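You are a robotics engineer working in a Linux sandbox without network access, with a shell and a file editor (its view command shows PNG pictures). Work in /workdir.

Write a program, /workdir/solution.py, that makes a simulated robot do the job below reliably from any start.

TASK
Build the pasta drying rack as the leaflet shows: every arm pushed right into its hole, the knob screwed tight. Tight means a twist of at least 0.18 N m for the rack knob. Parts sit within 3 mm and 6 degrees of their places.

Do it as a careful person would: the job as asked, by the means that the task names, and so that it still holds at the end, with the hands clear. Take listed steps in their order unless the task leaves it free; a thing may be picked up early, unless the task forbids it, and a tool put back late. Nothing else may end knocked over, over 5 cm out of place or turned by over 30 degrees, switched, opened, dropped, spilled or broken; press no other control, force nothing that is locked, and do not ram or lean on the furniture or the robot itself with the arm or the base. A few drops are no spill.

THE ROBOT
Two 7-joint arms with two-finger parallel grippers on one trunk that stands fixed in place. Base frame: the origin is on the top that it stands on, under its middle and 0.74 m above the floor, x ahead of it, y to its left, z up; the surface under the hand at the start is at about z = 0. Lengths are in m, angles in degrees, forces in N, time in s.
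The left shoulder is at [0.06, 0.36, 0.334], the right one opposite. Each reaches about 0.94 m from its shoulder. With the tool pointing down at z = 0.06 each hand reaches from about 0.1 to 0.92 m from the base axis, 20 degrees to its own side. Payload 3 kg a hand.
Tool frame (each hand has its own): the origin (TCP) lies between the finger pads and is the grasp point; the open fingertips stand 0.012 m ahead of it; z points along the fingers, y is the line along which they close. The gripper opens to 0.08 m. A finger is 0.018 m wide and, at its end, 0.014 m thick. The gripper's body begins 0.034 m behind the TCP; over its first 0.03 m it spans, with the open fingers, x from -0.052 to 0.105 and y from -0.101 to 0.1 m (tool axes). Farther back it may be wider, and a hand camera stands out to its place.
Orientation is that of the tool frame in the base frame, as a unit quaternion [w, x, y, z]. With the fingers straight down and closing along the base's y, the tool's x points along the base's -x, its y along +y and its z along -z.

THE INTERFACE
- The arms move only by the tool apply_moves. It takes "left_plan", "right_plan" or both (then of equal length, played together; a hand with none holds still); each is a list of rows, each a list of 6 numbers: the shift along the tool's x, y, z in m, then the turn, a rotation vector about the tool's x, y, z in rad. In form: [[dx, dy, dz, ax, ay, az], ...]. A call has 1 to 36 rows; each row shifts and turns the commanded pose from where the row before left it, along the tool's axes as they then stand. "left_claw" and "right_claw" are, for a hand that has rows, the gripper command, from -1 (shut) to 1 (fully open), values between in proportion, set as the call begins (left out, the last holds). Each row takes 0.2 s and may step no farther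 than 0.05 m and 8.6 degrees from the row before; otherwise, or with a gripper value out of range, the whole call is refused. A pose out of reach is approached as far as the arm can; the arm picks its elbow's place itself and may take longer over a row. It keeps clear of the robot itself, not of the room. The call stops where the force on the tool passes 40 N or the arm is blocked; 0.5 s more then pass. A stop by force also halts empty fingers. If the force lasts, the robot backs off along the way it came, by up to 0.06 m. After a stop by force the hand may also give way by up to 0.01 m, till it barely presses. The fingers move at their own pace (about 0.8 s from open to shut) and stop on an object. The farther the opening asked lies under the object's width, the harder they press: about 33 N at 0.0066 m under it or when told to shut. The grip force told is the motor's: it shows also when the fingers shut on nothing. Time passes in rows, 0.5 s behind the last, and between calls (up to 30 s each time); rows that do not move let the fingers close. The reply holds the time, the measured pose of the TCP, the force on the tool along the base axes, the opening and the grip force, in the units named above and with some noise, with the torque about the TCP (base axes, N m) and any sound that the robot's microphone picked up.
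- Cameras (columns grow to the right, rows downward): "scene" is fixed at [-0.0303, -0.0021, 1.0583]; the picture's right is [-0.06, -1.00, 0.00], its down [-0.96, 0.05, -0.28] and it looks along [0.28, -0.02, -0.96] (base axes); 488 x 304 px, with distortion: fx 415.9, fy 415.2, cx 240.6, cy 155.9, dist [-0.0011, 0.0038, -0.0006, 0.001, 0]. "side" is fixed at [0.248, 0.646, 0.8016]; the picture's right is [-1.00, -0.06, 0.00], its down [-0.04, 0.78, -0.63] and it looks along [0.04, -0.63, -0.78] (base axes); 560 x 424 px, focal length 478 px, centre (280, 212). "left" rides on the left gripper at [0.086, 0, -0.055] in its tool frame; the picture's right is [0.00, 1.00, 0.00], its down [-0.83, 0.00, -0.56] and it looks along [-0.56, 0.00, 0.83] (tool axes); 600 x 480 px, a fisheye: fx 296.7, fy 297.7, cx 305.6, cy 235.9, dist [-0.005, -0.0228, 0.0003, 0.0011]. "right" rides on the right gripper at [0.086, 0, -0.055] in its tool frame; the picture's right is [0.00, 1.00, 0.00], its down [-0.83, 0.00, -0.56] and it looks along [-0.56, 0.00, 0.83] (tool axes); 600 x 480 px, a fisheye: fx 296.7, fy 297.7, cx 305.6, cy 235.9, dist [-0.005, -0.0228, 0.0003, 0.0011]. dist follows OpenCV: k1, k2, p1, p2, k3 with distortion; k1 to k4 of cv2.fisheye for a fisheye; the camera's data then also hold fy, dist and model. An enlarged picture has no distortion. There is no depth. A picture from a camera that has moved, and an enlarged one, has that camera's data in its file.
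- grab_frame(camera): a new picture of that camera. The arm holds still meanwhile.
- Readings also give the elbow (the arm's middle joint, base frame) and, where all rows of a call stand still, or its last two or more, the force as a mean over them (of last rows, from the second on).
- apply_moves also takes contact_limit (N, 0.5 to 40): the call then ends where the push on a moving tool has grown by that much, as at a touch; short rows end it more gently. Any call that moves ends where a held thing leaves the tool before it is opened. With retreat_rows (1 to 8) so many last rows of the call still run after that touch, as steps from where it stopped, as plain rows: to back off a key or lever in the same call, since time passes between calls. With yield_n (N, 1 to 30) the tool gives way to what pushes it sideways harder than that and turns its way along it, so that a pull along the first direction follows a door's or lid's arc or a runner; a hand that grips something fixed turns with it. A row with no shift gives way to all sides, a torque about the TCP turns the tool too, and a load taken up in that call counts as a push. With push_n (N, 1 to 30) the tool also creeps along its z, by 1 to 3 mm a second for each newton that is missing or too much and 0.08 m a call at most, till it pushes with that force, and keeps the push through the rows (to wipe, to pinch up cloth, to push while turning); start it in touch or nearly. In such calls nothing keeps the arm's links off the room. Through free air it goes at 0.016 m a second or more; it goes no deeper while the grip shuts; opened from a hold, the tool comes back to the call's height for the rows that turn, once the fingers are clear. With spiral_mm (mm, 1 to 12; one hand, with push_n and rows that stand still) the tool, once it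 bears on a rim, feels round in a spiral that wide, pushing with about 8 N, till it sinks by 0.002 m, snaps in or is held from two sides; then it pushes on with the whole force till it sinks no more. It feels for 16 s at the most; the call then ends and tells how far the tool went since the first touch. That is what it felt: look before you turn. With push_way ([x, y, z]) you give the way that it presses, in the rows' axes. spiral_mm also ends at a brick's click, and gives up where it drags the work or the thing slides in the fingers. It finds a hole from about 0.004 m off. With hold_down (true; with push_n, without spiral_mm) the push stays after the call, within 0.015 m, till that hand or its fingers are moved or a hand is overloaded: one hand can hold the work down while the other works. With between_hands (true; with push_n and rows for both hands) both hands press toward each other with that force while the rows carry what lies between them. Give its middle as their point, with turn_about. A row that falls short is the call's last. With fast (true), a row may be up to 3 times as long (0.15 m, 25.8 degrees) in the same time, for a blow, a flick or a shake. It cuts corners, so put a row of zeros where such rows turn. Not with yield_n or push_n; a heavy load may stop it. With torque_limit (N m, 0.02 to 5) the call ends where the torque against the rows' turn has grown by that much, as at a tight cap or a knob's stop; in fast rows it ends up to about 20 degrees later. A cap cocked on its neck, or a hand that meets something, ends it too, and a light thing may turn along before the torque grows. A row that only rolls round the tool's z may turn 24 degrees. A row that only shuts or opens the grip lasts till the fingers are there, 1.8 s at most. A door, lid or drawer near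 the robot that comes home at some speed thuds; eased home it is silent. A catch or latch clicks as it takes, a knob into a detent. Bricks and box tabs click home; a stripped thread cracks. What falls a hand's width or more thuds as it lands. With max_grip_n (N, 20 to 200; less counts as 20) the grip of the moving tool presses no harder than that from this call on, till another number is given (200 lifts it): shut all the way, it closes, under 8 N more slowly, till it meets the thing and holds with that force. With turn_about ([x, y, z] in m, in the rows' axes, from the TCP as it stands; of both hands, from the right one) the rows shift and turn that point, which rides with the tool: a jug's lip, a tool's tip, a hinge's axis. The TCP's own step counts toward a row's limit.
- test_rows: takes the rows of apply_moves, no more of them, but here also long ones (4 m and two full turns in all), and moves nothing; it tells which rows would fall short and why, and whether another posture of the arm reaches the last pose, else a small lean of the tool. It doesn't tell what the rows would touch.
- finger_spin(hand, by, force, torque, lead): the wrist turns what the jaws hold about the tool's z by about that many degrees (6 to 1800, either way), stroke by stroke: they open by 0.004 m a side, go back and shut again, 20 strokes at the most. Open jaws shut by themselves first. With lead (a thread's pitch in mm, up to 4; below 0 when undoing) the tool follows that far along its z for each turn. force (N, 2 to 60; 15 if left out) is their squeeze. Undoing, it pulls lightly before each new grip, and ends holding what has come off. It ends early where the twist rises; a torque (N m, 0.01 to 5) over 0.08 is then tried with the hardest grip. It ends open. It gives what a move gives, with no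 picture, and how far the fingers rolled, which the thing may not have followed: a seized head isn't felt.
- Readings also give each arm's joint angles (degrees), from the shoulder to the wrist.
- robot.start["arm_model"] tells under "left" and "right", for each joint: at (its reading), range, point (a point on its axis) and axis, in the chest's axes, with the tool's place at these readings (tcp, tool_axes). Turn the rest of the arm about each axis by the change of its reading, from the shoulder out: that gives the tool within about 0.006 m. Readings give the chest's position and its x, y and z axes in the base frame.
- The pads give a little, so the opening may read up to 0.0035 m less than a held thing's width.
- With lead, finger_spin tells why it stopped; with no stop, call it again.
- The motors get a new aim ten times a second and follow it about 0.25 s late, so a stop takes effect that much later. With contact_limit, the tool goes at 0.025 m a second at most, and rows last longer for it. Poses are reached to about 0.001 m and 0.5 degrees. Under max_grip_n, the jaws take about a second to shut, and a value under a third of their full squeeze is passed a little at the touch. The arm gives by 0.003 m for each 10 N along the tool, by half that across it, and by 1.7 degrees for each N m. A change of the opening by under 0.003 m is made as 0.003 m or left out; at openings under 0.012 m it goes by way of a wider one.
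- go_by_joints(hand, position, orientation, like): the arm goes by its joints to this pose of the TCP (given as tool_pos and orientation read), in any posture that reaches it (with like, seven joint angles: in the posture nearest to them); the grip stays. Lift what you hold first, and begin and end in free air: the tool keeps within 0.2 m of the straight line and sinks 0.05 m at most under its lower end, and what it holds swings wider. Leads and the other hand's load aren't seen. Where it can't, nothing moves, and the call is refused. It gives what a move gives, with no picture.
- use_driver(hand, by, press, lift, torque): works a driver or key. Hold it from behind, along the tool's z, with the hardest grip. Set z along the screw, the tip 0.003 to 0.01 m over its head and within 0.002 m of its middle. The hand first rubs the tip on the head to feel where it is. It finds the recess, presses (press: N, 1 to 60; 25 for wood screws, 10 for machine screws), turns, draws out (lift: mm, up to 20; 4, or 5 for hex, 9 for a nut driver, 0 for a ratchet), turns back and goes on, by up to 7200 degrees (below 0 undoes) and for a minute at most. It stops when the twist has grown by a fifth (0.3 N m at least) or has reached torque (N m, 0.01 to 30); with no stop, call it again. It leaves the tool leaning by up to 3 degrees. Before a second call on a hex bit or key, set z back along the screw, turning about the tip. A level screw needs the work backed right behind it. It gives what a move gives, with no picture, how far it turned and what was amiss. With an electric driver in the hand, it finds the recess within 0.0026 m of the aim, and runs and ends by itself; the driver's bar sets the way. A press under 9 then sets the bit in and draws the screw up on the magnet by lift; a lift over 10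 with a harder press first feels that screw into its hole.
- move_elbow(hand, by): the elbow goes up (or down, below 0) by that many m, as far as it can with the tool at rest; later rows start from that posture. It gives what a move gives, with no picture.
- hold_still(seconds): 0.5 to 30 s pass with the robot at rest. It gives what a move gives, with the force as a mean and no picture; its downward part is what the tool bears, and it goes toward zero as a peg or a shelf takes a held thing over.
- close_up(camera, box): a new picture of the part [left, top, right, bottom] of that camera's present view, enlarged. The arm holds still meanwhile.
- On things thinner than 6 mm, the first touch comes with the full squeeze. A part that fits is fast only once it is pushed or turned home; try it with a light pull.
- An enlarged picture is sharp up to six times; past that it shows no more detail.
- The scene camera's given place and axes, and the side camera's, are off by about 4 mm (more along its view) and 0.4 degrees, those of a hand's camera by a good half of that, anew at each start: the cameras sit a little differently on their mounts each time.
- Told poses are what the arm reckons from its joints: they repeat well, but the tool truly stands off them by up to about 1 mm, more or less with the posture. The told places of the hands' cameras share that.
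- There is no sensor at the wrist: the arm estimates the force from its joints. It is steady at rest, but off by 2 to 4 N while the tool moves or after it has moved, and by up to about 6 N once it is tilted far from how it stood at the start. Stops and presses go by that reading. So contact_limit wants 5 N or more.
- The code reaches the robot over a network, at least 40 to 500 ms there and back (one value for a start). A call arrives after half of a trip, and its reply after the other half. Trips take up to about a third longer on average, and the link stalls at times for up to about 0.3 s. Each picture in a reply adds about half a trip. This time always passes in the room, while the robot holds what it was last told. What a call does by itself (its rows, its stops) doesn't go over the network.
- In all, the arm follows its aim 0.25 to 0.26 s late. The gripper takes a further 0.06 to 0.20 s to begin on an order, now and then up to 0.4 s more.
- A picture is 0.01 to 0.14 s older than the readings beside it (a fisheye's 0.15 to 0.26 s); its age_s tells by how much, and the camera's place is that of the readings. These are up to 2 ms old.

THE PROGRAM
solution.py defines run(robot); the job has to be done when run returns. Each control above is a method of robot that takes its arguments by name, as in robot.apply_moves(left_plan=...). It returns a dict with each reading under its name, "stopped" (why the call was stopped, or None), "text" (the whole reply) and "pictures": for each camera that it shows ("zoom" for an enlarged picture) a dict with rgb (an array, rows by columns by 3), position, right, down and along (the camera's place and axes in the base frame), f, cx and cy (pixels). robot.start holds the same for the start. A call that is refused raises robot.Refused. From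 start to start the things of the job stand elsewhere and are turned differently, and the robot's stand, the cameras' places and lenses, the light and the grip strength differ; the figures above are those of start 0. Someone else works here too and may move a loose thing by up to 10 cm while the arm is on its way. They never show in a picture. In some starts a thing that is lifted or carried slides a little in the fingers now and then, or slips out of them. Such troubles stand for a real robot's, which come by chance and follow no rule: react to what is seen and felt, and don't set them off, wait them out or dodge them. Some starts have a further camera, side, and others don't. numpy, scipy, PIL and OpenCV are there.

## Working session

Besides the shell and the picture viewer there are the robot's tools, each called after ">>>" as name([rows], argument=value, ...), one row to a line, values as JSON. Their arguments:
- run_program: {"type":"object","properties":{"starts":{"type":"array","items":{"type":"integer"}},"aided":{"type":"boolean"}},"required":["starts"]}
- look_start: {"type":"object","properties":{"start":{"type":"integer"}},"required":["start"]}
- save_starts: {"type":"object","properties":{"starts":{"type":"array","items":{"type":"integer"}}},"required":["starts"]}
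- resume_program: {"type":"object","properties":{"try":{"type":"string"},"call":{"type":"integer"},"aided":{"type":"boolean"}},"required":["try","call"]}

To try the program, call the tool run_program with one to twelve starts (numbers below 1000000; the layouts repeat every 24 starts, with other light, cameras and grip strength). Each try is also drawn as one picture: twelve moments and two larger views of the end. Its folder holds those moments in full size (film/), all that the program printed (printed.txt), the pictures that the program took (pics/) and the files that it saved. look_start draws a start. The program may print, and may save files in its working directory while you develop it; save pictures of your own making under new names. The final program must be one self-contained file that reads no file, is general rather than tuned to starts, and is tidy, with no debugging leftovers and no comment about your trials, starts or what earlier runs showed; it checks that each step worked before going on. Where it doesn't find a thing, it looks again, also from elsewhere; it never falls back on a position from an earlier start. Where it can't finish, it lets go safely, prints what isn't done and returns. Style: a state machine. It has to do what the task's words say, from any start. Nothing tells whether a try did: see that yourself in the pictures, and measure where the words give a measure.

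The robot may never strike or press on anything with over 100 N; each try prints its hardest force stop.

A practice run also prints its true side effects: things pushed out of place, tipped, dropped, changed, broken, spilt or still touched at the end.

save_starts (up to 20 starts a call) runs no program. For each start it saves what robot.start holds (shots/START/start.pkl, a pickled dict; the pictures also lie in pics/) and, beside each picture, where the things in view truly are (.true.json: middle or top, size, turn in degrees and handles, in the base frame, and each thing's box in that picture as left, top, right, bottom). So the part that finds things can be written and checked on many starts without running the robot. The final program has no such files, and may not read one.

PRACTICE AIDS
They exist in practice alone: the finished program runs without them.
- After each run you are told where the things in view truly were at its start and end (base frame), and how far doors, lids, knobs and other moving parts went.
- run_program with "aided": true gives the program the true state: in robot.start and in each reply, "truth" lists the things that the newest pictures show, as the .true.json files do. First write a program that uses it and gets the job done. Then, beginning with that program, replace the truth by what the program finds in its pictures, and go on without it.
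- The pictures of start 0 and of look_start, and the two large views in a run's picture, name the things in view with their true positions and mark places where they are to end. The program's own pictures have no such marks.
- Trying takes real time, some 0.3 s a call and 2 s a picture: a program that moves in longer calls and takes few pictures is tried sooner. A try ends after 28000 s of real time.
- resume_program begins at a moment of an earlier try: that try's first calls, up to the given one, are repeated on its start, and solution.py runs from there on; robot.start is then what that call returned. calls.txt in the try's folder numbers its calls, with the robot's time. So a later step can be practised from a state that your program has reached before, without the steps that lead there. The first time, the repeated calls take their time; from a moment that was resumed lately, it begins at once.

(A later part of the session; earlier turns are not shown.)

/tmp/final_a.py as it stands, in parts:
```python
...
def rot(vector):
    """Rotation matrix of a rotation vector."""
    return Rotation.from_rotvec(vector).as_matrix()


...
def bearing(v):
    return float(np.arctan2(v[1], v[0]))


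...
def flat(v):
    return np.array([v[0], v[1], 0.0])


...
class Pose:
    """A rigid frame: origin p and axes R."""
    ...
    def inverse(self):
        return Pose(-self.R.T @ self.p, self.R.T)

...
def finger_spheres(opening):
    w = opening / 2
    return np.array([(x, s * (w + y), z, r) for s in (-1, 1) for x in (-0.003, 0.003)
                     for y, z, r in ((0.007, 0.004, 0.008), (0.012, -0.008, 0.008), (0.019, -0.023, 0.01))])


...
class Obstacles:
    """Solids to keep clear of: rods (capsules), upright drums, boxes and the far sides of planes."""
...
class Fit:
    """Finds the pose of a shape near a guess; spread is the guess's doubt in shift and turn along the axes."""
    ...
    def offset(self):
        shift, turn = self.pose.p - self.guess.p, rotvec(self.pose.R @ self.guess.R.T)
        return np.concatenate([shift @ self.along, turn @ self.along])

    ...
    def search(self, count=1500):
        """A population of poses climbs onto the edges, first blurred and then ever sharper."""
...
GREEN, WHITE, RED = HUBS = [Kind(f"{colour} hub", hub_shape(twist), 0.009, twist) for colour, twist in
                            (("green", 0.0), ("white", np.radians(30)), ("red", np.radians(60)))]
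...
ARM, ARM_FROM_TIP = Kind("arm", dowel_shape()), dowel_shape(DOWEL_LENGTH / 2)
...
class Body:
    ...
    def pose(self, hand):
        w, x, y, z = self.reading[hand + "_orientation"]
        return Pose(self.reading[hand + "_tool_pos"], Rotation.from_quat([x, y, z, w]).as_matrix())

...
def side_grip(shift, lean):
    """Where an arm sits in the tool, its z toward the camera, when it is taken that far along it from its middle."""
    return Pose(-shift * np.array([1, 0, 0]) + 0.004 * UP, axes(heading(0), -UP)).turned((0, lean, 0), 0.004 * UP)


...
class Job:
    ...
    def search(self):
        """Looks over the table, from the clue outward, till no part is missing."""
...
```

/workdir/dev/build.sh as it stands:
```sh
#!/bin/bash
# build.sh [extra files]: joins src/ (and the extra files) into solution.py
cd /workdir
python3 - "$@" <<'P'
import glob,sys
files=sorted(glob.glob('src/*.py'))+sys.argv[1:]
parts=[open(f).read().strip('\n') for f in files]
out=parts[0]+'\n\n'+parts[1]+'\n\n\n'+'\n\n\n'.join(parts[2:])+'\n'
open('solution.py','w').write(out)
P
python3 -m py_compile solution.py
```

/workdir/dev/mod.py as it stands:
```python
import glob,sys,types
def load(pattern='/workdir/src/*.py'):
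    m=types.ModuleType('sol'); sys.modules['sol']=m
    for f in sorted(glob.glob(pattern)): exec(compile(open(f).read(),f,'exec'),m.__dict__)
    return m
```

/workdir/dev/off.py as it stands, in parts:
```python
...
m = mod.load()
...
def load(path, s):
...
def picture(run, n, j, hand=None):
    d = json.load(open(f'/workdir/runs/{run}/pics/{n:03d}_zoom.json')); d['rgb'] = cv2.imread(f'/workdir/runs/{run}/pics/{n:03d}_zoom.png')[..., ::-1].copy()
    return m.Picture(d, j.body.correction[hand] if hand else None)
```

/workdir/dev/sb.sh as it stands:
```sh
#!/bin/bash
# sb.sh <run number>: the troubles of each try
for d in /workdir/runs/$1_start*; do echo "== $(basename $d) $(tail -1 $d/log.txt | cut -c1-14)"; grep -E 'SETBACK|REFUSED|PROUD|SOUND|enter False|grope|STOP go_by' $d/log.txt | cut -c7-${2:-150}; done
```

```bash
cd /workdir && dev/sb.sh 050; grep -n -B12 -A14 "STOP" runs/050_start80/log.txt | grep -A26 -B0 -m1 -B12 "40" | head -5; grep -n "STOP" runs/050_start80/log.txt | cut -c1-200; ls runs/049_start76/film
```

```text
== 050_start70  1699 1104.0 c
 224.5 c142   grope True [258.0, -34.1, 285.2] [-0.9, 0.6, -1.1]
 489.7 c333   enter False F [-0.3, 7.4, -0.8]
== 050_start76  1857 1263.6 c
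 483.0 c270   enter False F [0.1, 11.6, 1.8]
 544.7 c305   grope True [319.2, -99.6, 286.6] [0.7, 0.7, -1.1]
== 050_start80  2099 1373.0 c
 482.9 c305   grope True [288.4, -111.6, 292.0] [0.2, -0.4, -0.7]
 490.5 c308   grope True [288.3, -112.3, 254.8] [-3.2, 2.2, 0.4]
 522.9 c332   grope True [287.4, -112.3, 285.5] [-0.5, 0.8, -1.0]
 601.2 c384   enter False F [-0.4, 7.8, 0.3]
 609.2 c390   enter False F [-1.9, 7.7, 1.7]
 617.4 c396   enter False F [0.6, 7.2, 1.2]
 625.6 c402   enter False F [-0.2, 7.2, 0.5]
 632.8 c407   enter False F [-0.2, 8.6, 2.6]
 640.8 c413   enter False F [-0.2, 8.3, 0.5]
 642.4 c414 SETBACK insert the arm doesn't find its hole
 655.9 c425   enter False F [0.5, 6.9, 1.6]
 766.4 c502 REFUSED go_by_joints it found no way there; nothing moved
 812.6 c527   grope True [286.6, -113.3, 268.6] [-2.5, 0.5, -1.9]
 867.6 c558   grope True [287.2, -113.9, 284.5] [-1.8, 0.0, 1.1]
1073.9 c689 SETBACK pick the fingers missed the arm
38-  150  115.2 c72   feel left 0.5 F [0.2, 1.0, 1.1] off [-0.2, -0.4, -0.5]
39-  152  116.4 c73   shut 0.0098
40-  164  124.2 c80   fit stand q0.84 s1.00 p[288.3, -113.1, -0.0] d[-0.1, -0.4, -0.0] [0.0, -0.0, -0.0] yaw-23.2 
41-  164  124.2 c80 MOVE_STAND -> CHOOSE 
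42-  165  124.2 c80 CHOOSE -> PICK spacer [251.5, -291.1, 19.2] left SET_DOWN None score 0.29 q[54.0, 46.0, 16.0, 87.0, 7.0, 57.0, 2.0]
50:  216  162.2 c100 STOP apply_moves stopped in row 10 (left hand): the force on the tool changed by as much as was asked
62:  263  201.5 c125 STOP apply_moves stopped in row 11 (right hand): the force on the tool changed by as much as was asked
74:  291  228.0 c140 STOP apply_moves stopped in row 9 (right hand): the force on the tool changed by as much as was asked
175:  618  476.2 c303 STOP apply_moves stopped in row 9 (right hand): the force on the tool changed by as much as was asked
178:  629  482.9 c306 STOP apply_moves stopped in row 14 (right hand): the force on the tool changed by as much as was asked
196:  677  516.2 c330 STOP apply_moves stopped in row 9 (right hand): the force on the tool changed by as much as was asked
311: 1133  804.8 c525 STOP apply_moves stopped in row 15 (left hand): the force on the tool changed by as much as was asked
329: 1219  860.9 c556 STOP apply_moves stopped in row 10 (right hand): the force on the tool changed by as much as was asked
397: 1549 1056.4 c678 STOP apply_moves stopped in row 10 (left hand): the force on the tool changed by as much as was asked
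405: 1567 1072.2 c688 STOP apply_moves stopped in row 1 (left hand): the force on the tool passed its limit at 40 N (the readings are from after the 
414: 1595 1091.7 c699 STOP apply_moves stopped in row 12 (left hand): the force on the tool changed by as much as was asked
440: 1690 1151.5 c741 STOP apply_moves stopped in row 4 (right hand): the force on the tool changed by as much as was asked
449: 2027 1279.7 c754 STOP finger_spin the twist at the wrist rose to the torque asked for
452: 2052 1327.8 c757 STOP finger_spin the twist at the wrist rose to the torque asked for
00_0s.png
01_41s.png
02_94s.png
03_150s.png
04_226s.png
05_351s.png
06_484s.png
07_744s.png
08_869s.png
09_1015s.png
10_1249s.png
11_1432s.png
```

```bash
cd /workdir && for s in 70 76; do echo == $s; grep -E "CHOOSE -> PICK|MOVE_STAND ->|SEARCH ->" runs/050_start$s/log.txt | cut -c7-150 | head -14; done
```

```text
== 70
 100.8 c68 SEARCH -> CHOOSE spa(0.390,-0.160,17,q1.28) arm(0.395,-0.232,22,q1.23) spa(0.232,-0.293,20,q1.30) red(0.048,0.142,13,q1.35) gre(0.229
 129.5 c83 MOVE_STAND -> CHOOSE 
 129.5 c83 CHOOSE -> PICK spacer [231.5, -292.9, 20.0] left SET_DOWN None score 0.51 q[48.0, 36.0, 25.0, 113.0, 3.0, 21.0, -56.0]
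 159.7 c100 CHOOSE -> PICK knob [264.1, -422.5, 21.2] right SET_DOWN None score 0.13 q[-93.0, -54.0, 87.0, 167.0, 67.0, 73.0, -26.0]
 193.9 c121 CHOOSE -> PICK green hub [228.9, 146.8, 21.6] right THREAD None score 0.95 q[64.0, 20.0, 7.0, 130.0, -4.0, 31.0, 14.0]
 230.7 c147 CHOOSE -> PICK arm [394.9, -232.2, 21.8] right INSERT (0, 2) score 0.73 q[-61.0, -39.0, 96.0, 158.0, 70.0, 41.0, -29.0]
 271.7 c175 CHOOSE -> PICK arm [389.8, 139.5, 23.0] left INSERT (0, 1) score 1.02 q[-41.0, 13.0, 68.0, 155.0, -32.0, 24.0, 56.0]
 311.8 c204 CHOOSE -> PICK arm [390.2, 179.6, 21.7] left INSERT (0, 0) score 0.75 q[-61.0, 21.0, 79.0, 157.0, -51.0, 27.0, -115.0]
 349.4 c233 CHOOSE -> PICK arm [396.0, -273.0, 22.0] left INSERT (0, 3) score 0.54 q[61.0, 46.0, 1.0, 85.0, -2.0, 49.0, -113.0]
 386.5 c263 CHOOSE -> PICK spacer [389.6, -160.0, 16.6] left THREAD None score 0.55 q[45.0, 45.0, 19.0, 87.0, -21.0, 70.0, -182.0]
 415.2 c285 CHOOSE -> PICK white hub [245.7, 350.8, 21.4] right THREAD None score 0.47 q[42.0, 54.0, 36.0, 85.0, -11.0, 46.0, 102.0]
 456.7 c313 CHOOSE -> PICK arm [390.3, 219.8, 21.2] right INSERT (2, 1) score 0.77 q[97.0, 48.0, -42.0, 98.0, 40.0, 50.0, 38.0]
 505.6 c348 CHOOSE -> PICK arm [398.4, -313.6, 23.3] right INSERT (2, 0) score 0.79 q[-68.0, -55.0, 94.0, 160.0, 80.0, 56.0, -48.0]
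 548.0 c378 CHOOSE -> PICK arm [390.1, 259.7, 21.9] right INSERT (2, 2) score 0.75 q[69.0, 43.0, -9.0, 90.0, 8.0, 47.0, -122.0]
== 76
 132.3 c81 SEARCH -> CHOOSE arm(0.389,0.041,23,q1.37) spa(0.284,-0.267,16,q1.35) arm(0.390,-0.404,21,q1.33) spa(0.348,-0.282,19,q1.15) arm(0.390
 161.6 c95 MOVE_STAND -> CHOOSE 
 161.6 c95 CHOOSE -> PICK spacer [347.9, -281.5, 19.0] right SET_DOWN None score 0.63 q[6.0, -0.0, 14.0, 159.0, -10.0, 39.0, 82.0]
 190.8 c112 CHOOSE -> PICK knob [212.3, -533.2, 24.6] right SET_DOWN None score 0.46 q[-44.0, 4.0, -3.0, 155.0, -1.0, 56.0, -1.0]
 219.7 c128 CHOOSE -> PICK green hub [225.3, 26.3, 20.8] right THREAD None score 0.84 q[126.0, 13.0, -55.0, 150.0, 25.0, 26.0, 19.0]
 260.1 c152 CHOOSE -> PICK arm [388.5, 41.5, 23.4] right INSERT (0, 0) score 1.04 q[99.0, 27.0, -45.0, 132.0, 35.0, 34.0, -154.0]
 304.9 c180 CHOOSE -> PICK arm [388.3, 82.7, 20.6] left INSERT (0, 2) score 0.92 q[-21.0, 16.0, 55.0, 149.0, -32.0, 25.0, 63.0]
 356.2 c213 CHOOSE -> PICK arm [390.7, 120.5, 21.0] left INSERT (0, 3) score 0.93 q[-34.0, 15.0, 64.0, 153.0, -36.0, 24.0, 62.0]
 410.1 c247 CHOOSE -> PICK arm [389.6, -324.0, 22.4] left INSERT (0, 1) score -0.79 q[-100.0, -83.0, 113.0, 39.0, 82.0, 96.0, 44.0]
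 500.6 c285 CHOOSE -> PICK spacer [283.8, -267.3, 15.9] left THREAD None score 0.32 q[51.0, 40.0, 21.0, 99.0, -19.0, 45.0, 82.0]
 551.6 c310 CHOOSE -> PICK white hub [84.1, 213.7, 13.2] right THREAD None score -0.11 q[11.0, 55.0, 61.0, 130.0, -73.0, 21.0, -11.0]
 598.3 c338 CHOOSE -> PICK arm [390.5, 160.4, 21.7] left INSERT (2, 1) score 1.03 q[-50.0, 14.0, 73.0, 157.0, -37.0, 23.0, 57.0]
 648.3 c369 CHOOSE -> PICK arm [389.8, -363.7, 23.7] left INSERT (2, 3) score 0.52 q[77.0, 69.0, -26.0, 46.0, 26.0, 69.0, 58.0]
 693.9 c399 CHOOSE -> PICK arm [390.4, 200.9, 21.6] left INSERT (2, 0) score 0.85 q[-29.0, 1.0, 54.0, 162.0, -2.0, 17.0, -152.0]
```

```bash
cd /workdir && sed -n 388,420p runs/050_start80/log.txt | cut -c7-230; echo; sed -n 238,275p runs/050_start80/log.txt | cut -c7-200; grep -E "^(67[5-9]|68[0-9]|69[0-9]) " runs/050_start80/moves.txt | cut -c1-170
```

```text
1023.2 c659 INSERT -> CHOOSE 
1023.2 c659 CHOOSE -> PICK arm [341.1, 120.1, 22.1] left SET_DOWN None score 0.10 q[23.0, 12.0, 9.0, 142.0, 12.0, 44.0, 22.0]
1041.2 c666   at left 0.10 [397.3, 119.9, 96.8] dq 1.0
1041.2 c667   fit lying q0.96 s1.00 p[339.5, 121.0, 23.7] d[1.7, 0.9, 1.6] [-0.4, 0.1, -0.0] yaw-179.8 
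1045.5 c669   feel left 1.7 F [-0.3, 0.2, -4.4] off [-0.8, 0.6, -1.7]
1046.7 c670   shut 0.011
1048.7 c672   fit grip q0.87 s0.93 p[364.0, 121.7, 92.7] d[0.6, 0.5, 0.4] [-0.1, -0.5, 0.2] yaw107.5 
1048.7 c672 PICK -> SET_DOWN 
1055.4 c676   at left 0.96 [541.6, 417.1, 88.2] dq 2.0
1056.4 c678 STOP apply_moves stopped in row 10 (left hand): the force on the tool changed by as much as was asked
1058.9 c678   feel left 9.4 F [-1.2, -2.2, -2.4] off [3.1, 0.6, -8.8]
1061.6 c681   fit lying q0.73 s1.00 p[512.8, 368.1, 6.8] d[-3.5, -0.7, -1.3] [-0.6, -0.7, 0.0] yaw-142.0 
1061.6 c681 SET_DOWN -> CHOOSE 
1061.6 c681 CHOOSE -> PICK arm [512.8, 368.1, 6.8] left INSERT (4, 1) score 0.90 q[-57.0, 21.0, 50.0, 144.0, -39.0, 27.0, 87.0]
1067.9 c684   at left 0.58 [512.9, 367.4, 89.2] dq 3.0
1067.9 c685   fit lying q0.93 s1.00 p[512.9, 368.9, 3.8] d[-3.0, 0.3, -0.7] [0.3, -1.1, 0.0] yaw-120.6 
1072.2 c687   feel left 1.7 F [1.1, -1.7, 1.5] off [-0.2, 0.1, -1.7]
1072.2 c688 STOP apply_moves stopped in row 1 (left hand): the force on the tool passed its limit at 40 N (the readings are from after the 
1073.9 c689 SETBACK pick the fingers missed the arm
1075.5 c690 RECOVER -> CHOOSE 
1075.5 c690 CHOOSE -> SEARCH 
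1083.1 c693   at left 0.86 [477.4, 334.1, 369.3] dq 0.0
1083.1 c694 SEARCH -> CHOOSE kno(0.497,-0.465,17,q0.00) arm(0.514,0.371,5,q1.19)
1083.1 c694 CHOOSE -> PICK arm [513.7, 370.9, 4.8] left INSERT (4, 1) score 0.51 q[-52.0, 20.0, 45.0, 144.0, -34.0, 25.0, -98.0]
1090.3 c696   at left 0.27 [513.1, 371.0, 87.3] dq 1.0
1090.3 c697   fit lying q0.78 s1.00 p[512.7, 370.0, 5.0] d[0.2, -0.3, -1.2] [-0.0, -0.3, -0.0] yaw59.8 
1091.7 c699 STOP apply_moves stopped in row 12 (left hand): the force on the tool changed by as much as was asked
1095.1 c699   feel left 0.5 F [1.9, -0.3, -0.8] off [-0.3, 0.6, -0.5]
1096.3 c700   shut 0.011
1098.3 c702   fit grip q0.88 s0.91 p[512.1, 370.9, 79.8] d[-0.1, 0.3, -1.0] [0.0, 0.4, 0.1] yaw96.2 
1098.3 c702 PICK -> INSERT 
1105.2 c705   at left 0.66 [270.2, 7.8, 392.3] dq 1.0
1105.2 c706   fit hub q0.77 s0.91 p[285.4, -113.1, 259.5] d[-2.1, 0.5, 0.3] [0.3, 0.5, -1.1] yaw-24.2 

 619.0 c398   fit grip q0.73 s0.91 p[276.5, -7.9, 213.5] d[-0.2, -0.2, 0.3] [-0.0, -0.1, -0.1] yaw69.8 
 621.3 c401   fit peep q0.58 s0.39 p[288.0, -113.3, 211.9] d[-0.7, -0.5, 0.1] [0.0, -0.0, 0.7] yaw-22.9 
 625.6 c402   enter False F [-0.2, 7.2, 0.5]
 627.2 c404   fit grip q0.77 s0.90 p[276.1, -7.2, 208.7] d[0.1, 0.2, -0.2] [0.0, -0.4, 0.0] yaw108.6 
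 628.5 c406   fit peep q0.48 s0.49 p[287.7, -113.0, 212.0] d[-1.1, -0.3, 0.1] [0.0, -0.0, -1.6] yaw-25.2 
 632.8 c407   enter False F [-0.2, 8.6, 2.6]
 634.2 c409   fit grip q0.77 s0.92 p[278.9, -7.4, 213.3] d[-0.3, 0.3, -2.5] [0.0, -2.4, -0.3] yaw95.9 
 636.5 c412   fit peep q0.56 s0.25 p[287.8, -113.7, 211.7] d[-0.7, -1.0, -0.2] [-0.0, -0.0, 1.4] yaw-22.2 
 640.8 c413   enter False F [-0.2, 8.3, 0.5]
 642.4 c414 SETBACK insert the arm doesn't find its hole
 644.5 c416 RECOVER -> INSERT 
 647.3 c418   at right -0.04 [337.2, -0.8, 346.4] dq 0.0
 647.3 c419   fit hub q0.78 s0.81 p[288.3, -113.9, 211.8] d[-0.1, -1.0, 0.9] [-0.0, 0.1, 0.7] yaw-22.5 
 649.1 c421   fit grip q0.82 s0.91 p[274.3, -7.4, 251.3] d[0.0, -0.2, 0.7] [-0.0, 0.1, 0.3] yaw-91.2 
 651.6 c424   fit peep q0.88 s0.30 p[287.7, -113.9, 211.5] d[-0.6, -0.2, -0.3] [-0.0, -0.0, -1.5] yaw-24.0 
 655.9 c425   enter False F [0.5, 6.9, 1.6]
 657.5 c427   fit grip q0.76 s0.93 p[275.4, -8.1, 212.2] d[0.3, 0.3, -1.3] [0.0, -1.4, -0.2] yaw97.8 
 659.8 c430   fit peep q0.86 s0.26 p[287.2, -113.6, 211.5] d[-1.2, -0.2, -0.2] [-0.0, 0.0, 0.1] yaw-22.4 
 664.1 c432   fit peep q0.78 s0.26 p[287.6, -113.3, 211.5] d[0.3, 0.5, -0.0] [-0.0, 0.0, 0.0] yaw-22.4 
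 664.1 c432   enter True F [-1.0, 2.3, 0.1]
 668.4 c435   pressed [-0.3, 6.5, -0.3] -0.7
 672.6 c439   fit hub q0.72 s0.82 p[287.6, -113.7, 211.8] d[-0.7, -0.0, 0.9] [-1.7, 0.2, 0.6] yaw-22.6 
 672.6 c440   fit arm q0.83 s0.82 p[285.6, -101.4, 211.0] d[0.2, -0.5, 0.4] [-0.8, -0.3, -0.0] yaw96.8 
 672.6 c440   arm (2, 1) True 
 672.6 c440 INSERT -> CHOOSE 
 672.6 c440 CHOOSE -> PICK arm [340.9, 200.6, 22.3] left INSERT (2, 3) score 0.64 q[16.0, 4.0, 9.0, 154.0, 12.0, 41.0, -165.0]
 685.2 c445   at left 0.48 [367.5, 201.2, 96.7] dq 1.0
 685.2 c446   fit lying q0.94 s1.00 p[340.2, 200.3, 23.7] d[1.4, 0.3, -0.6] [-0.7, -0.1, 0.0] yaw-179.4 
 689.5 c448   feel left 1.1 F [-0.2, -0.5, -1.8] off [0.5, -1.2, -1.1]
 690.7 c449   shut 0.011
 692.7 c451   fit grip q0.86 s0.95 p[364.1, 201.3, 94.5] d[-0.1, -1.2, -0.2] [0.0, -0.0, 0.1] yaw-176.4 
 692.7 c451 PICK -> INSERT 
 700.4 c455   at left 0.60 [364.7, -253.1, 299.5] dq 2.0
 700.4 c456   fit hub q0.79 s0.88 p[287.8, -113.0, 211.6] d[-0.2, 0.7, 0.8] [-1.9, 0.1, 0.3] yaw-22.9 
 702.1 c458   fit grip q0.87 s0.97 p[300.4, -220.1, 251.1] d[-0.1, 0.5, -0.0] [-0.0, 0.2, -0.0] yaw115.4 
 703.6 c460   fit peep q0.73 s0.45 p[287.2, -113.1, 211.6] d[-0.4, -0.3, -0.0] [-0.0, 0.0, -0.1] yaw-23.0 
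 707.9 c462   fit peep q0.62 s0.42 p[287.7, -113.4, 211.5] d[0.5, -0.1, -0.1] [-0.1, 0.1, -0.6] yaw-23.6 
 707.9 c462   enter True F [1.5, -0.1, -2.8]
675 1054.2 go_by l 0 [541.6, 417.0, 88.2] [-0.151, -0.491, 0.854, -0.087] F [0.4, -1.6, -2.8] M [0.04, 0.17, -0.15] w 0.011 q [-10.4, 20.5, 0.0, 129.9, 21.6, 45.2, 32.0] 
676 1055.4 apply l 3 [541.6, 417.1, 88.2] [-0.151, -0.494, 0.851, -0.088] F [0.6, -1.8, -3.0] M [0.02, 0.21, -0.14] w 0.011 q [-10.4, 20.4, 0.0, 129.9, 21.8, 45.1, 32.3] 
677 1056.4 apply l 2 [529.1, 396.3, 36.6] [-0.147, -0.491, 0.854, -0.085] F [0.2, -1.1, -2.7] M [-0.03, 0.19, -0.09] w 0.011 q [-9.5, 26.0, 2.0, 132.0, 24.8, 36.9, 30.4] 
678 1058.9 apply l 11 [528.4, 395.7, 15.3] [-0.152, -0.491, 0.853, -0.088] F [-1.2, -2.2, -2.4] M [0.22, 0.06, -0.05] w 0.011 q [-9.9, 29.4, 2.5, 130.8, 25.8, 35.3, 29.1]
679 1060.1 apply l 1 [528.4, 395.6, 15.3] [-0.152, -0.491, 0.853, -0.088] F [-0.3, -3.0, -2.2] M [0.22, 0.11, 0.01] w 0.0281 q [-9.9, 29.4, 2.5, 130.8, 25.8, 35.3, 29.1] 
680 1061.6 apply l 5 [542.0, 416.9, 88.1] [-0.152, -0.494, 0.851, -0.088] F [-0.2, -2.7, -2.7] M [0.21, 0.25, -0.02] w 0.0281 q [-10.2, 20.5, -0.3, 129.9, 22.0, 45.2, 32.
682 1064.5 go_by l 0 [541.2, 416.9, 360.0] [-0.151, -0.495, 0.851, -0.088] F [1.7, -0.6, -2.6] M [-0.03, 0.29, -0.13] w 0.0281 q [-10.1, -4.0, -2.4, 117.7, 14.9, 80.4, 43
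683 1066.7 go_by l 0 [512.2, 366.5, 89.3] [0.005, -0.496, 0.868, 0.003] F [0.4, -1.0, -2.6] M [0.11, 0.1, -0.05] w 0.0281 q [-53.2, 19.7, 47.0, 144.6, -36.2, 25.7, 84.9] 
684 1067.9 apply l 3 [512.9, 367.4, 89.2] [0.004, -0.496, 0.868, 0.003] F [-0.1, -1.2, -3.1] M [0.11, 0.02, -0.01] w 0.0281 q [-53.3, 19.8, 47.0, 144.5, -36.1, 25.8, 84.6
686 1069.2 apply l 2 [512.3, 368.2, 46.2] [0.014, -0.493, 0.87, 0.008] F [2.1, -0.6, -0.9] M [-0.07, 0.29, -0.05] w 0.0281 q [-43.5, 26.1, 35.2, 142.1, -48.2, 21.7, 93.7]
687 1072.2 apply l 12 [512.8, 368.9, 13.0] [0.013, -0.497, 0.868, 0.006] F [1.1, -1.7, 1.5] M [-0.03, 0.35, -0.2] w 0.0276 q [-38.9, 31.6, 29.2, 139.2, -55.9, 19.5, 100.1
688 1073.1 apply l 1 [512.7, 369.1, 13.0] [0.013, -0.5, 0.866, 0.007] F [0.7, 0.1, -0.2] M [-0.22, 0.2, -0.11] w 0.0214 q [-38.9, 31.6, 29.2, 139.2, -55.7, 19.5, 100.3] s
689 1073.9 apply l 1 [512.9, 369.1, 13.0] [0.013, -0.5, 0.866, 0.007] F [0.0, 1.0, -0.4] M [-0.25, 0.07, -0.06] w 0.0283 q [-38.9, 31.6, 29.2, 139.2, -55.8, 19.5, 100.3] 
690 1075.5 apply l 5 [512.3, 367.9, 86.3] [0.014, -0.496, 0.868, 0.007] F [0.2, -1.6, -3.2] M [0.17, 0.13, -0.29] w 0.0283 q [-50.2, 19.3, 43.9, 144.8, -37.6, 24.4, 86.2]
691 1078.7 go_by l 0 [514.6, 379.0, 211.3] [-0.001, 0.331, 0.925, 0.186] F [2.2, -1.7, -1.3] M [0.13, 0.17, -0.11] w 0.0283 q [-24.6, -7.1, 26.3, 147.8, -30.4, 35.7, -13.
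692 1081.9 go_by l 0 [477.6, 332.5, 370.4] [-0.095, 0.896, 0.369, 0.228] F [2.6, -0.9, 0.0] M [0.01, 0.36, 0.01] w 0.0283 q [-1.3, -33.5, 11.3, 150.9, -22.9, 47.0, -112.7
693 1083.1 apply l 3 [477.4, 334.1, 369.3] [-0.096, 0.894, 0.373, 0.228] F [3.0, -0.5, -0.9] M [-0.03, 0.27, 0.19] w 0.0283 q [-1.6, -33.4, 11.4, 150.9, -23.0, 47.1, -112
695 1089.1 go_by l 0 [514.0, 370.4, 87.5] [0.001, 0.867, 0.498, 0.0] F [0.8, -2.4, -2.1] M [0.19, 0.22, -0.18] w 0.0283 q [-50.7, 19.4, 44.2, 144.4, -32.7, 25.0, -98.3] 
696 1090.3 apply l 3 [513.1, 371.0, 87.3] [0.001, 0.868, 0.497, 0.0] F [1.0, -0.9, -1.8] M [-0.04, 0.41, -0.13] w 0.0283 q [-50.8, 19.3, 44.2, 144.5, -32.7, 24.9, -98.5] 
698 1091.7 apply l 2 [513.1, 370.4, 47.1] [-0.001, 0.866, 0.499, -0.003] F [0.4, -1.8, -3.1] M [0.13, 0.14, -0.1] w 0.0283 q [-43.3, 25.9, 35.0, 142.0, -42.0, 22.0, -91.2
699 1095.1 apply l 12 [513.1, 369.5, 13.0] [-0.001, 0.866, 0.499, -0.002] F [1.9, -0.3, -0.8] M [-0.09, 0.38, -0.08] w 0.0283 q [-37.6, 31.2, 28.1, 139.5, -48.7, 18.9, -8
```

```bash
cd /workdir && ./py - <<'P'
import cv2, glob, numpy as np
fs = sorted(glob.glob('/workdir/runs/049_start76/film/*.png'))
ims = [cv2.imread(f) for f in fs]; print(ims[0].shape)
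sel = [ims[i] for i in (4, 5, 6, 7, 8, 11)]
sel = [cv2.resize(i, (640, 400)) for i in sel]
cv2.imwrite('/workdir/dev/v.png', np.vstack([np.hstack(sel[:2]), np.hstack(sel[2:4]), np.hstack(sel[4:])]))
P
```

```text
(400, 640, 3)
```

View /workdir/dev/v.png

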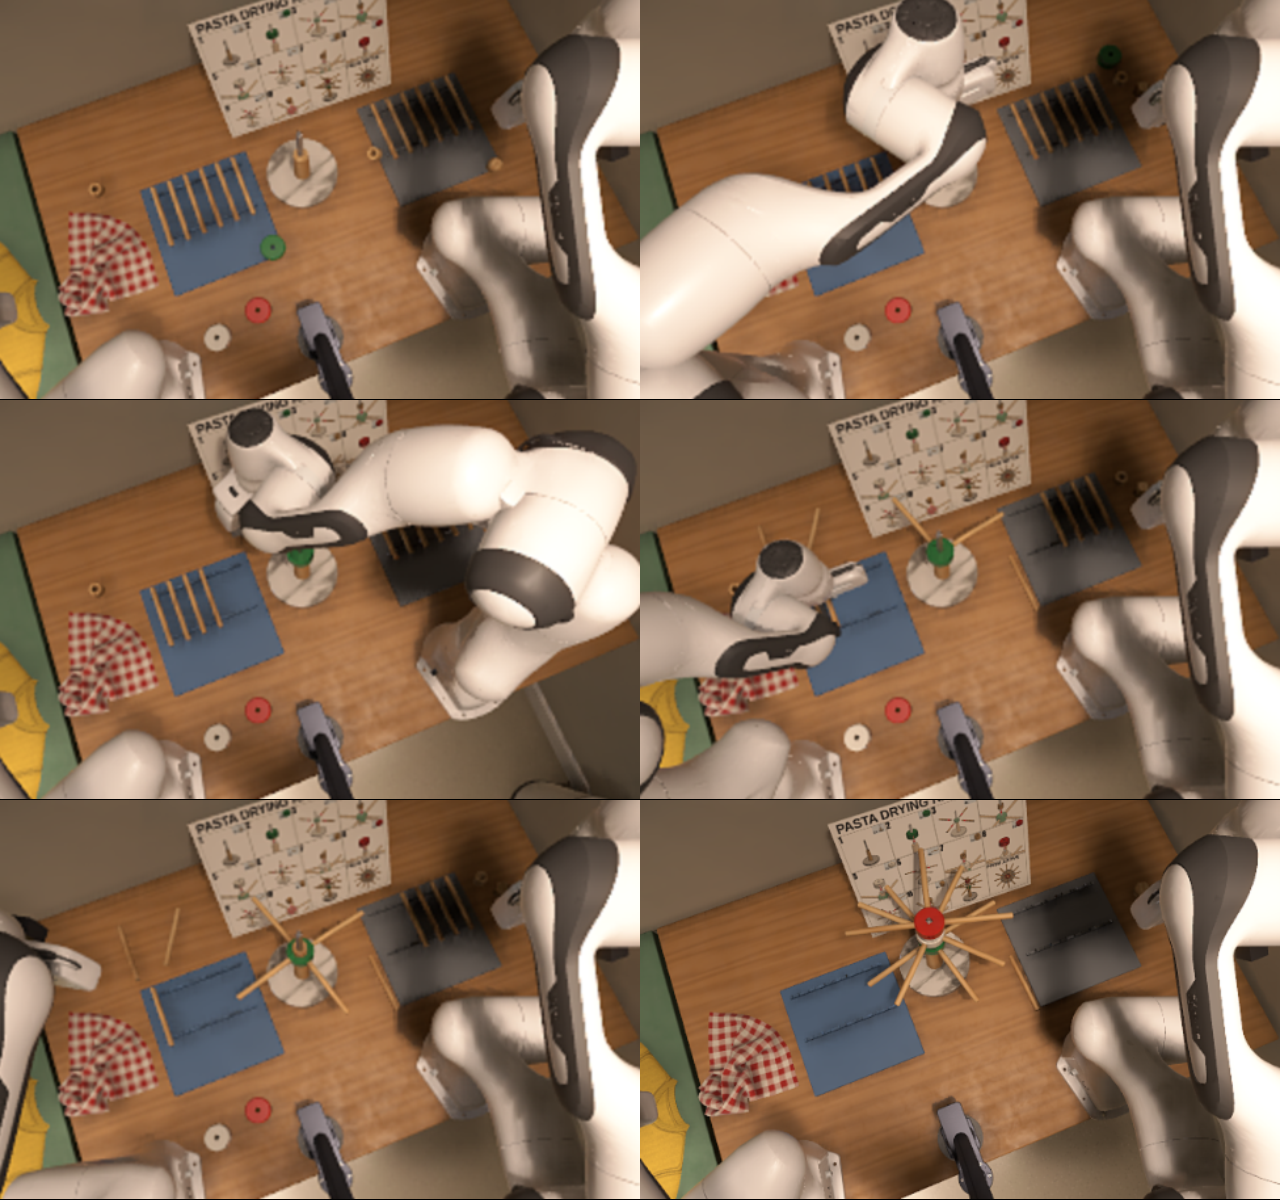

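```bash
cd /workdir && awk '$2>470 && $2<760' runs/049_start76/calls.txt | awk '{printf "%s:%s:%s ", $1, int($2), substr($4,1,2)}'; echo; ls runs/049_start76/pics | head -3; ./py - <<'P'
import json, glob, numpy as np
for f in sorted(glob.glob('/workdir/runs/049_start76/pics/*.json')):
    n = int(f.split('/')[-1][:3])
    if 270 < n < 440:
        d = json.load(open(f)); p = np.array(d['position']); a = np.array(d['along'])
        print(n, p.round(2).tolist(), '->', (p + a * (p[2] - 0.01) / -a[2]).round(2)[:2].tolist(), round(d['f']), end=' | ')
P
```

```text
272:470:ap 273:470:cl 274:471:ap 275:474:ap 276:476:ap 277:478:ap 278:478:cl 279:480:go 280:481:ap 281:482:cl 282:483:ap 283:484:cl 284:485:ap 285:485:cl 286:490:ap 287:490:cl 288:492:ap 289:493:ap 290:495:ap 291:496:ap 292:498:ap 293:498:cl 294:498:cl 295:504:go 296:507:go 297:509:go 298:511:go 299:515:go 300:517:go 301:520:go 302:522:go 303:523:go 304:524:ap 305:524:cl 306:526:ap 307:529:ap 308:530:ap 309:532:ap 310:532:cl 311:536:go 312:538:go 313:539:ap 314:539:cl 315:541:ap 316:541:cl 317:543:ap 318:544:ap 319:544:cl 320:548:ap 321:550:ap 322:551:ap 323:551:cl 324:552:ap 325:553:ap 326:554:cl 327:558:ap 328:559:ap 329:559:cl 330:561:ap 331:562:ap 332:562:cl 333:566:ap 334:566:cl 335:569:ap 336:571:ap 337:572:ap 338:573:ap 339:573:cl 340:574:cl 341:576:go 342:579:go 343:583:go 344:584:ap 345:584:cl 346:584:cl 347:588:go 348:589:ap 349:589:cl 350:590:cl 351:593:go 352:594:ap 353:595:cl 354:595:cl 355:599:go 356:604:go 357:605:ap 358:605:cl 359:605:cl 360:609:go 361:612:go 362:615:go 363:618:go 364:619:ap 365:619:cl 366:628:cl 367:634:go 368:639:go 369:641:go 370:643:go 371:644:go 372:645:ap 373:645:cl 374:647:ap 375:650:ap 376:651:ap 377:652:ap 378:655:go 379:656:ap 380:656:cl 381:664:cl 382:670:go 383:672:go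 384:673:go 385:674:ap 386:675:cl 387:676:ap 388:679:ap 389:680:ap 390:682:ap 391:682:cl 392:685:go 393:686:ap 394:687:ap 395:690:ap 396:691:ap 397:692:ap 398:693:cl 399:697:go 400:699:go 401:701:go 402:703:go 403:704:go 404:705:ap 405:706:cl 406:707:ap 407:710:ap 408:711:ap 409:713:ap 410:714:cl 411:716:go 412:718:go 413:720:go 414:721:go 415:723:ap 416:724:ap 417:727:ap 418:728:ap 419:730:ap 420:730:cl 421:734:go 422:735:ap 423:735:cl 424:737:ap 425:740:ap 426:741:ap 427:743:ap 428:743:cl 429:746:go 430:748:go 431:750:go 432:753:go 433:755:go 434:756:ap 435:756:cl 436:758:ap 437:759:cl 
000_left.json
000_left.png
000_right.json
278 [0.3, -0.15, 0.41] -> [0.53, -0.0] 1605 | 282 [0.3, 0.04, 0.16] -> [0.4, 0.04] 473 | 288 [0.3, 0.04, 0.16] -> [0.4, 0.04] 293 | 292 [0.48, -0.27, 0.35] -> [0.42, -0.05] 1591 | 294 [0.42, -0.29, 0.26] -> [0.38, -0.12] 298 | 296 [0.42, -0.29, 0.22] -> [0.38, -0.15] 895 | 298 [0.42, -0.28, 0.22] -> [0.38, -0.14] 860 | 307 [0.48, -0.27, 0.35] -> [0.42, -0.05] 1595 | 308 [0.48, -0.27, 0.35] -> [0.42, -0.05] 614 | 312 [0.48, 0.08, 0.16] -> [0.38, 0.08] 470 | 317 [0.48, 0.08, 0.16] -> [0.37, 0.08] 293 | 320 [0.54, 0.01, 0.35] -> [0.32, -0.05] 1593 | 323 [0.56, -0.05, 0.26] -> [0.39, -0.1] 295 | 325 [0.56, -0.05, 0.22] -> [0.42, -0.09] 877 | 327 [0.55, -0.05, 0.22] -> [0.41, -0.09] 849 | 333 [0.54, 0.01, 0.35] -> [0.32, -0.05] 1589 | 334 [0.54, 0.01, 0.35] -> [0.32, -0.05] 602 | 346 [0.26, -0.33, 0.12] -> [0.42, -0.32] 573 | 351 [0.26, -0.33, 0.12] -> [0.41, -0.33] 458 | 356 [0.11, -0.11, 0.27] -> [0.47, -0.01] 1582 | 358 [0.17, -0.16, 0.23] -> [0.47, -0.08] 480 | 361 [0.17, -0.16, 0.19] -> [0.42, -0.09] 1211 | 365 [0.17, -0.16, 0.19] -> [0.42, -0.09] 491 | 368 [0.17, -0.16, 0.19] -> [0.42, -0.09] 1211 | 371 [0.17, -0.16, 0.19] -> [0.42, -0.09] 496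 | 374 [0.17, -0.16, 0.19] -> [0.41, -0.09] 1188 | 377 [0.17, -0.16, 0.19] -> [0.41, -0.09] 1162 | 382 [0.11, -0.11, 0.27] -> [0.47, -0.02] 1578 | 383 [0.11, -0.11, 0.27] -> [0.47, -0.02] 683 | 388 [0.54, -0.06, 0.42] -> [0.27, -0.13] 1745 | 389 [0.54, -0.06, 0.42] -> [0.27, -0.13] 725 | 392 [0.32, 0.06, 0.42] -> [0.4, -0.21] 1745 | 393 [0.32, 0.06, 0.42] -> [0.4, -0.21] 727 | 396 [0.2, -0.15, 0.42] -> [0.47, -0.08] 1743 | 397 [0.2, -0.15, 0.42] -> [0.47, -0.08] 719 | 402 [0.41, -0.27, 0.42] -> [0.34, -0.01] 1745 | 403 [0.41, -0.27, 0.42] -> [0.34, -0.01] 725 | 409 [0.29, -0.13, 0.46] -> [0.32, -0.16] 630 | 410 [0.29, -0.13, 0.46] -> [0.32, -0.16] 1605 | 418 [0.19, -0.28, 0.15] -> [0.29, -0.27] 476 | 425 [0.27, -0.28, 0.46] -> [0.31, -0.25] 630 | 426 [0.27, -0.28, 0.46] -> [0.31, -0.25] 1718 | 432 [0.3, 0.12, 0.16] -> [0.4, 0.12] 462 | 437 [0.3, 0.12, 0.16] -> [0.41, 0.12] 293 | 
```

```bash
cd /workdir && ./py - <<'P'
import cv2, numpy as np, glob
ns = [346, 351, 356, 358, 361, 365, 368, 371, 374, 377, 382, 383, 397, 409, 410, 418, 425, 426]
ims = []
for n in ns:
    im = cv2.imread(glob.glob(f'/workdir/runs/049_start76/pics/{n:03d}_*.png')[0]); im = (255 * (im / 255.0) ** 0.7).astype(np.uint8)
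    im = cv2.resize(im, (300, 300)); cv2.putText(im, str(n), (3, 18), 0, 0.6, (0, 255, 255), 2); ims.append(im)
cv2.imwrite('/workdir/dev/v.png', np.vstack([np.hstack(ims[k:k + 6]) for k in (0, 6, 12)]))
P
```

```text
(no output)
```

View /workdir/dev/v.png

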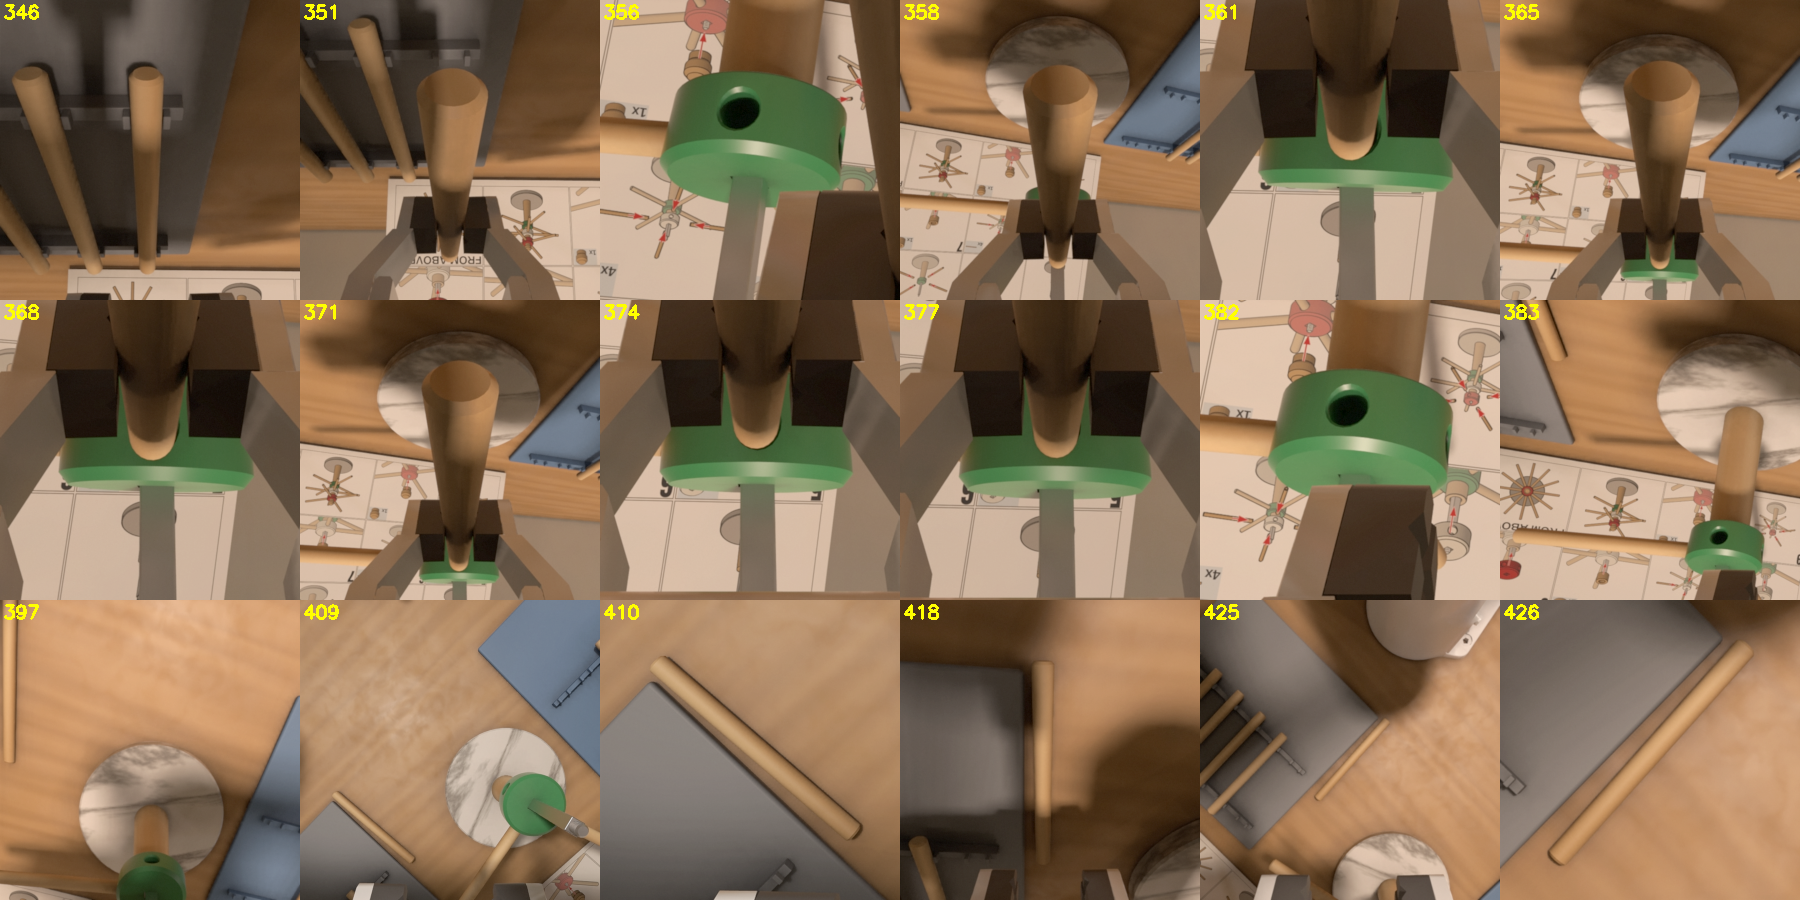

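```bash
cd /workdir && dev/build.sh && cat > /tmp/a76.py <<'E'
from off import *
j = load(sorted(glob.glob('/workdir/runs/050_start76/k*_INSERT.pkl'))[0], 76)
UP = m.UP; mm = lambda v: np.round(np.asarray(v) * 1000, 1).tolist()
hand = sys.argv[1] if 'sys' in dir() else 'right'
def pic(n): return picture('049_start76', n, j, hand)
def tool(n): return pic(n).told * j.body.mount[hand].inverse()
hub = m.Pose((0.401, -0.096, 0.163), m.rot(np.radians(14.5) * UP))
for n in (346, 351, 356, 358, 361, 365, 368, 371, 374, 377, 382):
    t = tool(n); print(n, 'tool', mm(t.p), 'z', t.z.round(2), 'r', round(np.linalg.norm(m.flat(t.p - hub.p)) * 1000, 1), 'bearing', round(np.degrees(m.bearing(hub.p - t.p)), 1), round(np.degrees(m.bearing(t.y)) % 90, 1), end=' ')
    p = pic(n)
    if n in (356, 382, 361, 368, 374, 377):
        f = m.Fit([p], m.GREEN.shape, hub, (0.003, 0.003, 0.0007, 0.02, 0.02, 0.04), hub.R, m.Obstacles(rods=[(t(s[:3]), t(s[:3]), s[3]) for s in m.finger_spheres(0.011)])).search()
        print('hub', mm(f.pose.p), np.degrees(f.offset()[3:]).round(1), round(f.quality, 2), round(f.seen, 2))
    elif n != 346:
        best = max((m.Fit([p], m.ARM.rough, t * m.side_grip(s, np.radians(l)), (0.008, 0.0006, 0.008, 0.01, 0.1, 0.01), t.R).search() for s in (-0.018, 0, 0.018) for l in (20,)), key=lambda f: f.quality)
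        g = t.inverse() * best.pose; print('grip', mm(g.p), g.z.round(3), round(best.quality, 2), 'tip', mm(best.pose(-m.ARM.half * UP)), 'tip r', round(np.linalg.norm(m.flat(best.pose(-m.ARM.half * UP) - hub.p)) * 1000, 1))
    else: print()
E
./py /tmp/a76.py; grep CALIBRATE runs/050_start76/log.txt | tail -1 | cut -c1-250
```

```text
346 tool [361.8, -325.7, 98.4] z [ 0.35  0.   -0.94] r 233.0 bearing 80.3 0.1 
351 tool [360.9, -328.0, 99.6] z [ 0.33 -0.   -0.94] r 235.4 bearing 80.2 89.6 grip [1.3, 1.5, 6.1] [ 0.942  0.004 -0.335] 0.8 tip [436.7, -327.4, 93.2] tip r 234.1
356 tool [209.5, -85.0, 250.0] z [ 0.34  0.09 -0.94] r 191.8 bearing -3.3 15.4 hub [401.5, -99.7, 162.9] [-0.5  0.1 -2.3] 0.18 0.92
358 tool [263.9, -133.9, 209.2] z [ 0.34  0.09 -0.94] r 142.2 bearing 15.5 15.5 grip [1.1, 1.5, 6.1] [ 0.944  0.003 -0.331] 0.77 tip [336.9, -112.3, 204.8] tip r 66.1
361 tool [262.9, -135.3, 170.2] z [ 0.35  0.1  -0.93] r 143.6 bearing 15.9 15.1 hub [402.4, -96.1, 163.9] [ 1.5  1.6 -1.1] 0.44 0.59
365 tool [263.0, -134.5, 170.2] z [ 0.35  0.1  -0.93] r 143.3 bearing 15.6 15.6 grip [1.1, 1.5, 6.2] [ 0.944  0.002 -0.33 ] 0.8 tip [336.0, -112.7, 166.6] tip r 67.1
368 tool [263.9, -134.9, 170.1] z [ 0.35  0.09 -0.93] r 142.5 bearing 15.8 15.1 hub [402.2, -95.5, 163.4] [1.1 0.8 0.9] 0.48 0.57
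371 tool [265.3, -134.7, 170.1] z [ 0.35  0.1  -0.93] r 141.2 bearing 15.9 15.7 grip [1.1, 1.5, 6.2] [ 0.944  0.001 -0.33 ] 0.82 tip [338.2, -112.8, 166.4] tip r 65.0
374 tool [263.6, -135.1, 170.5] z [ 0.32  0.09 -0.94] r 142.9 bearing 15.9 15.6 hub [399.4, -94.9, 162.6] [ 0.8  0.7 -0.1] 0.31 0.62
377 tool [267.9, -133.3, 171.1] z [ 0.32  0.09 -0.94] r 138.3 bearing 15.7 15.6 hub [399.4, -95.6, 162.5] [ 0.7  0.4 -0.9] 0.31 0.6
382 tool [210.1, -87.1, 251.6] z [ 0.33  0.09 -0.94] r 191.1 bearing -2.7 15.2 hub [401.0, -99.4, 163.1] [-0.8  0.1  1.1] 0.18 0.91
   57   42.4 c37 CALIBRATE -> CHOOSE {'left': ([-0.1, 1.2, 0.3], [0.19, -0.03, -0.03]), 'right': ([0.7, -1.0, -0.2], [-0.17, 0.01, -0.03])} yaw 13.5
```

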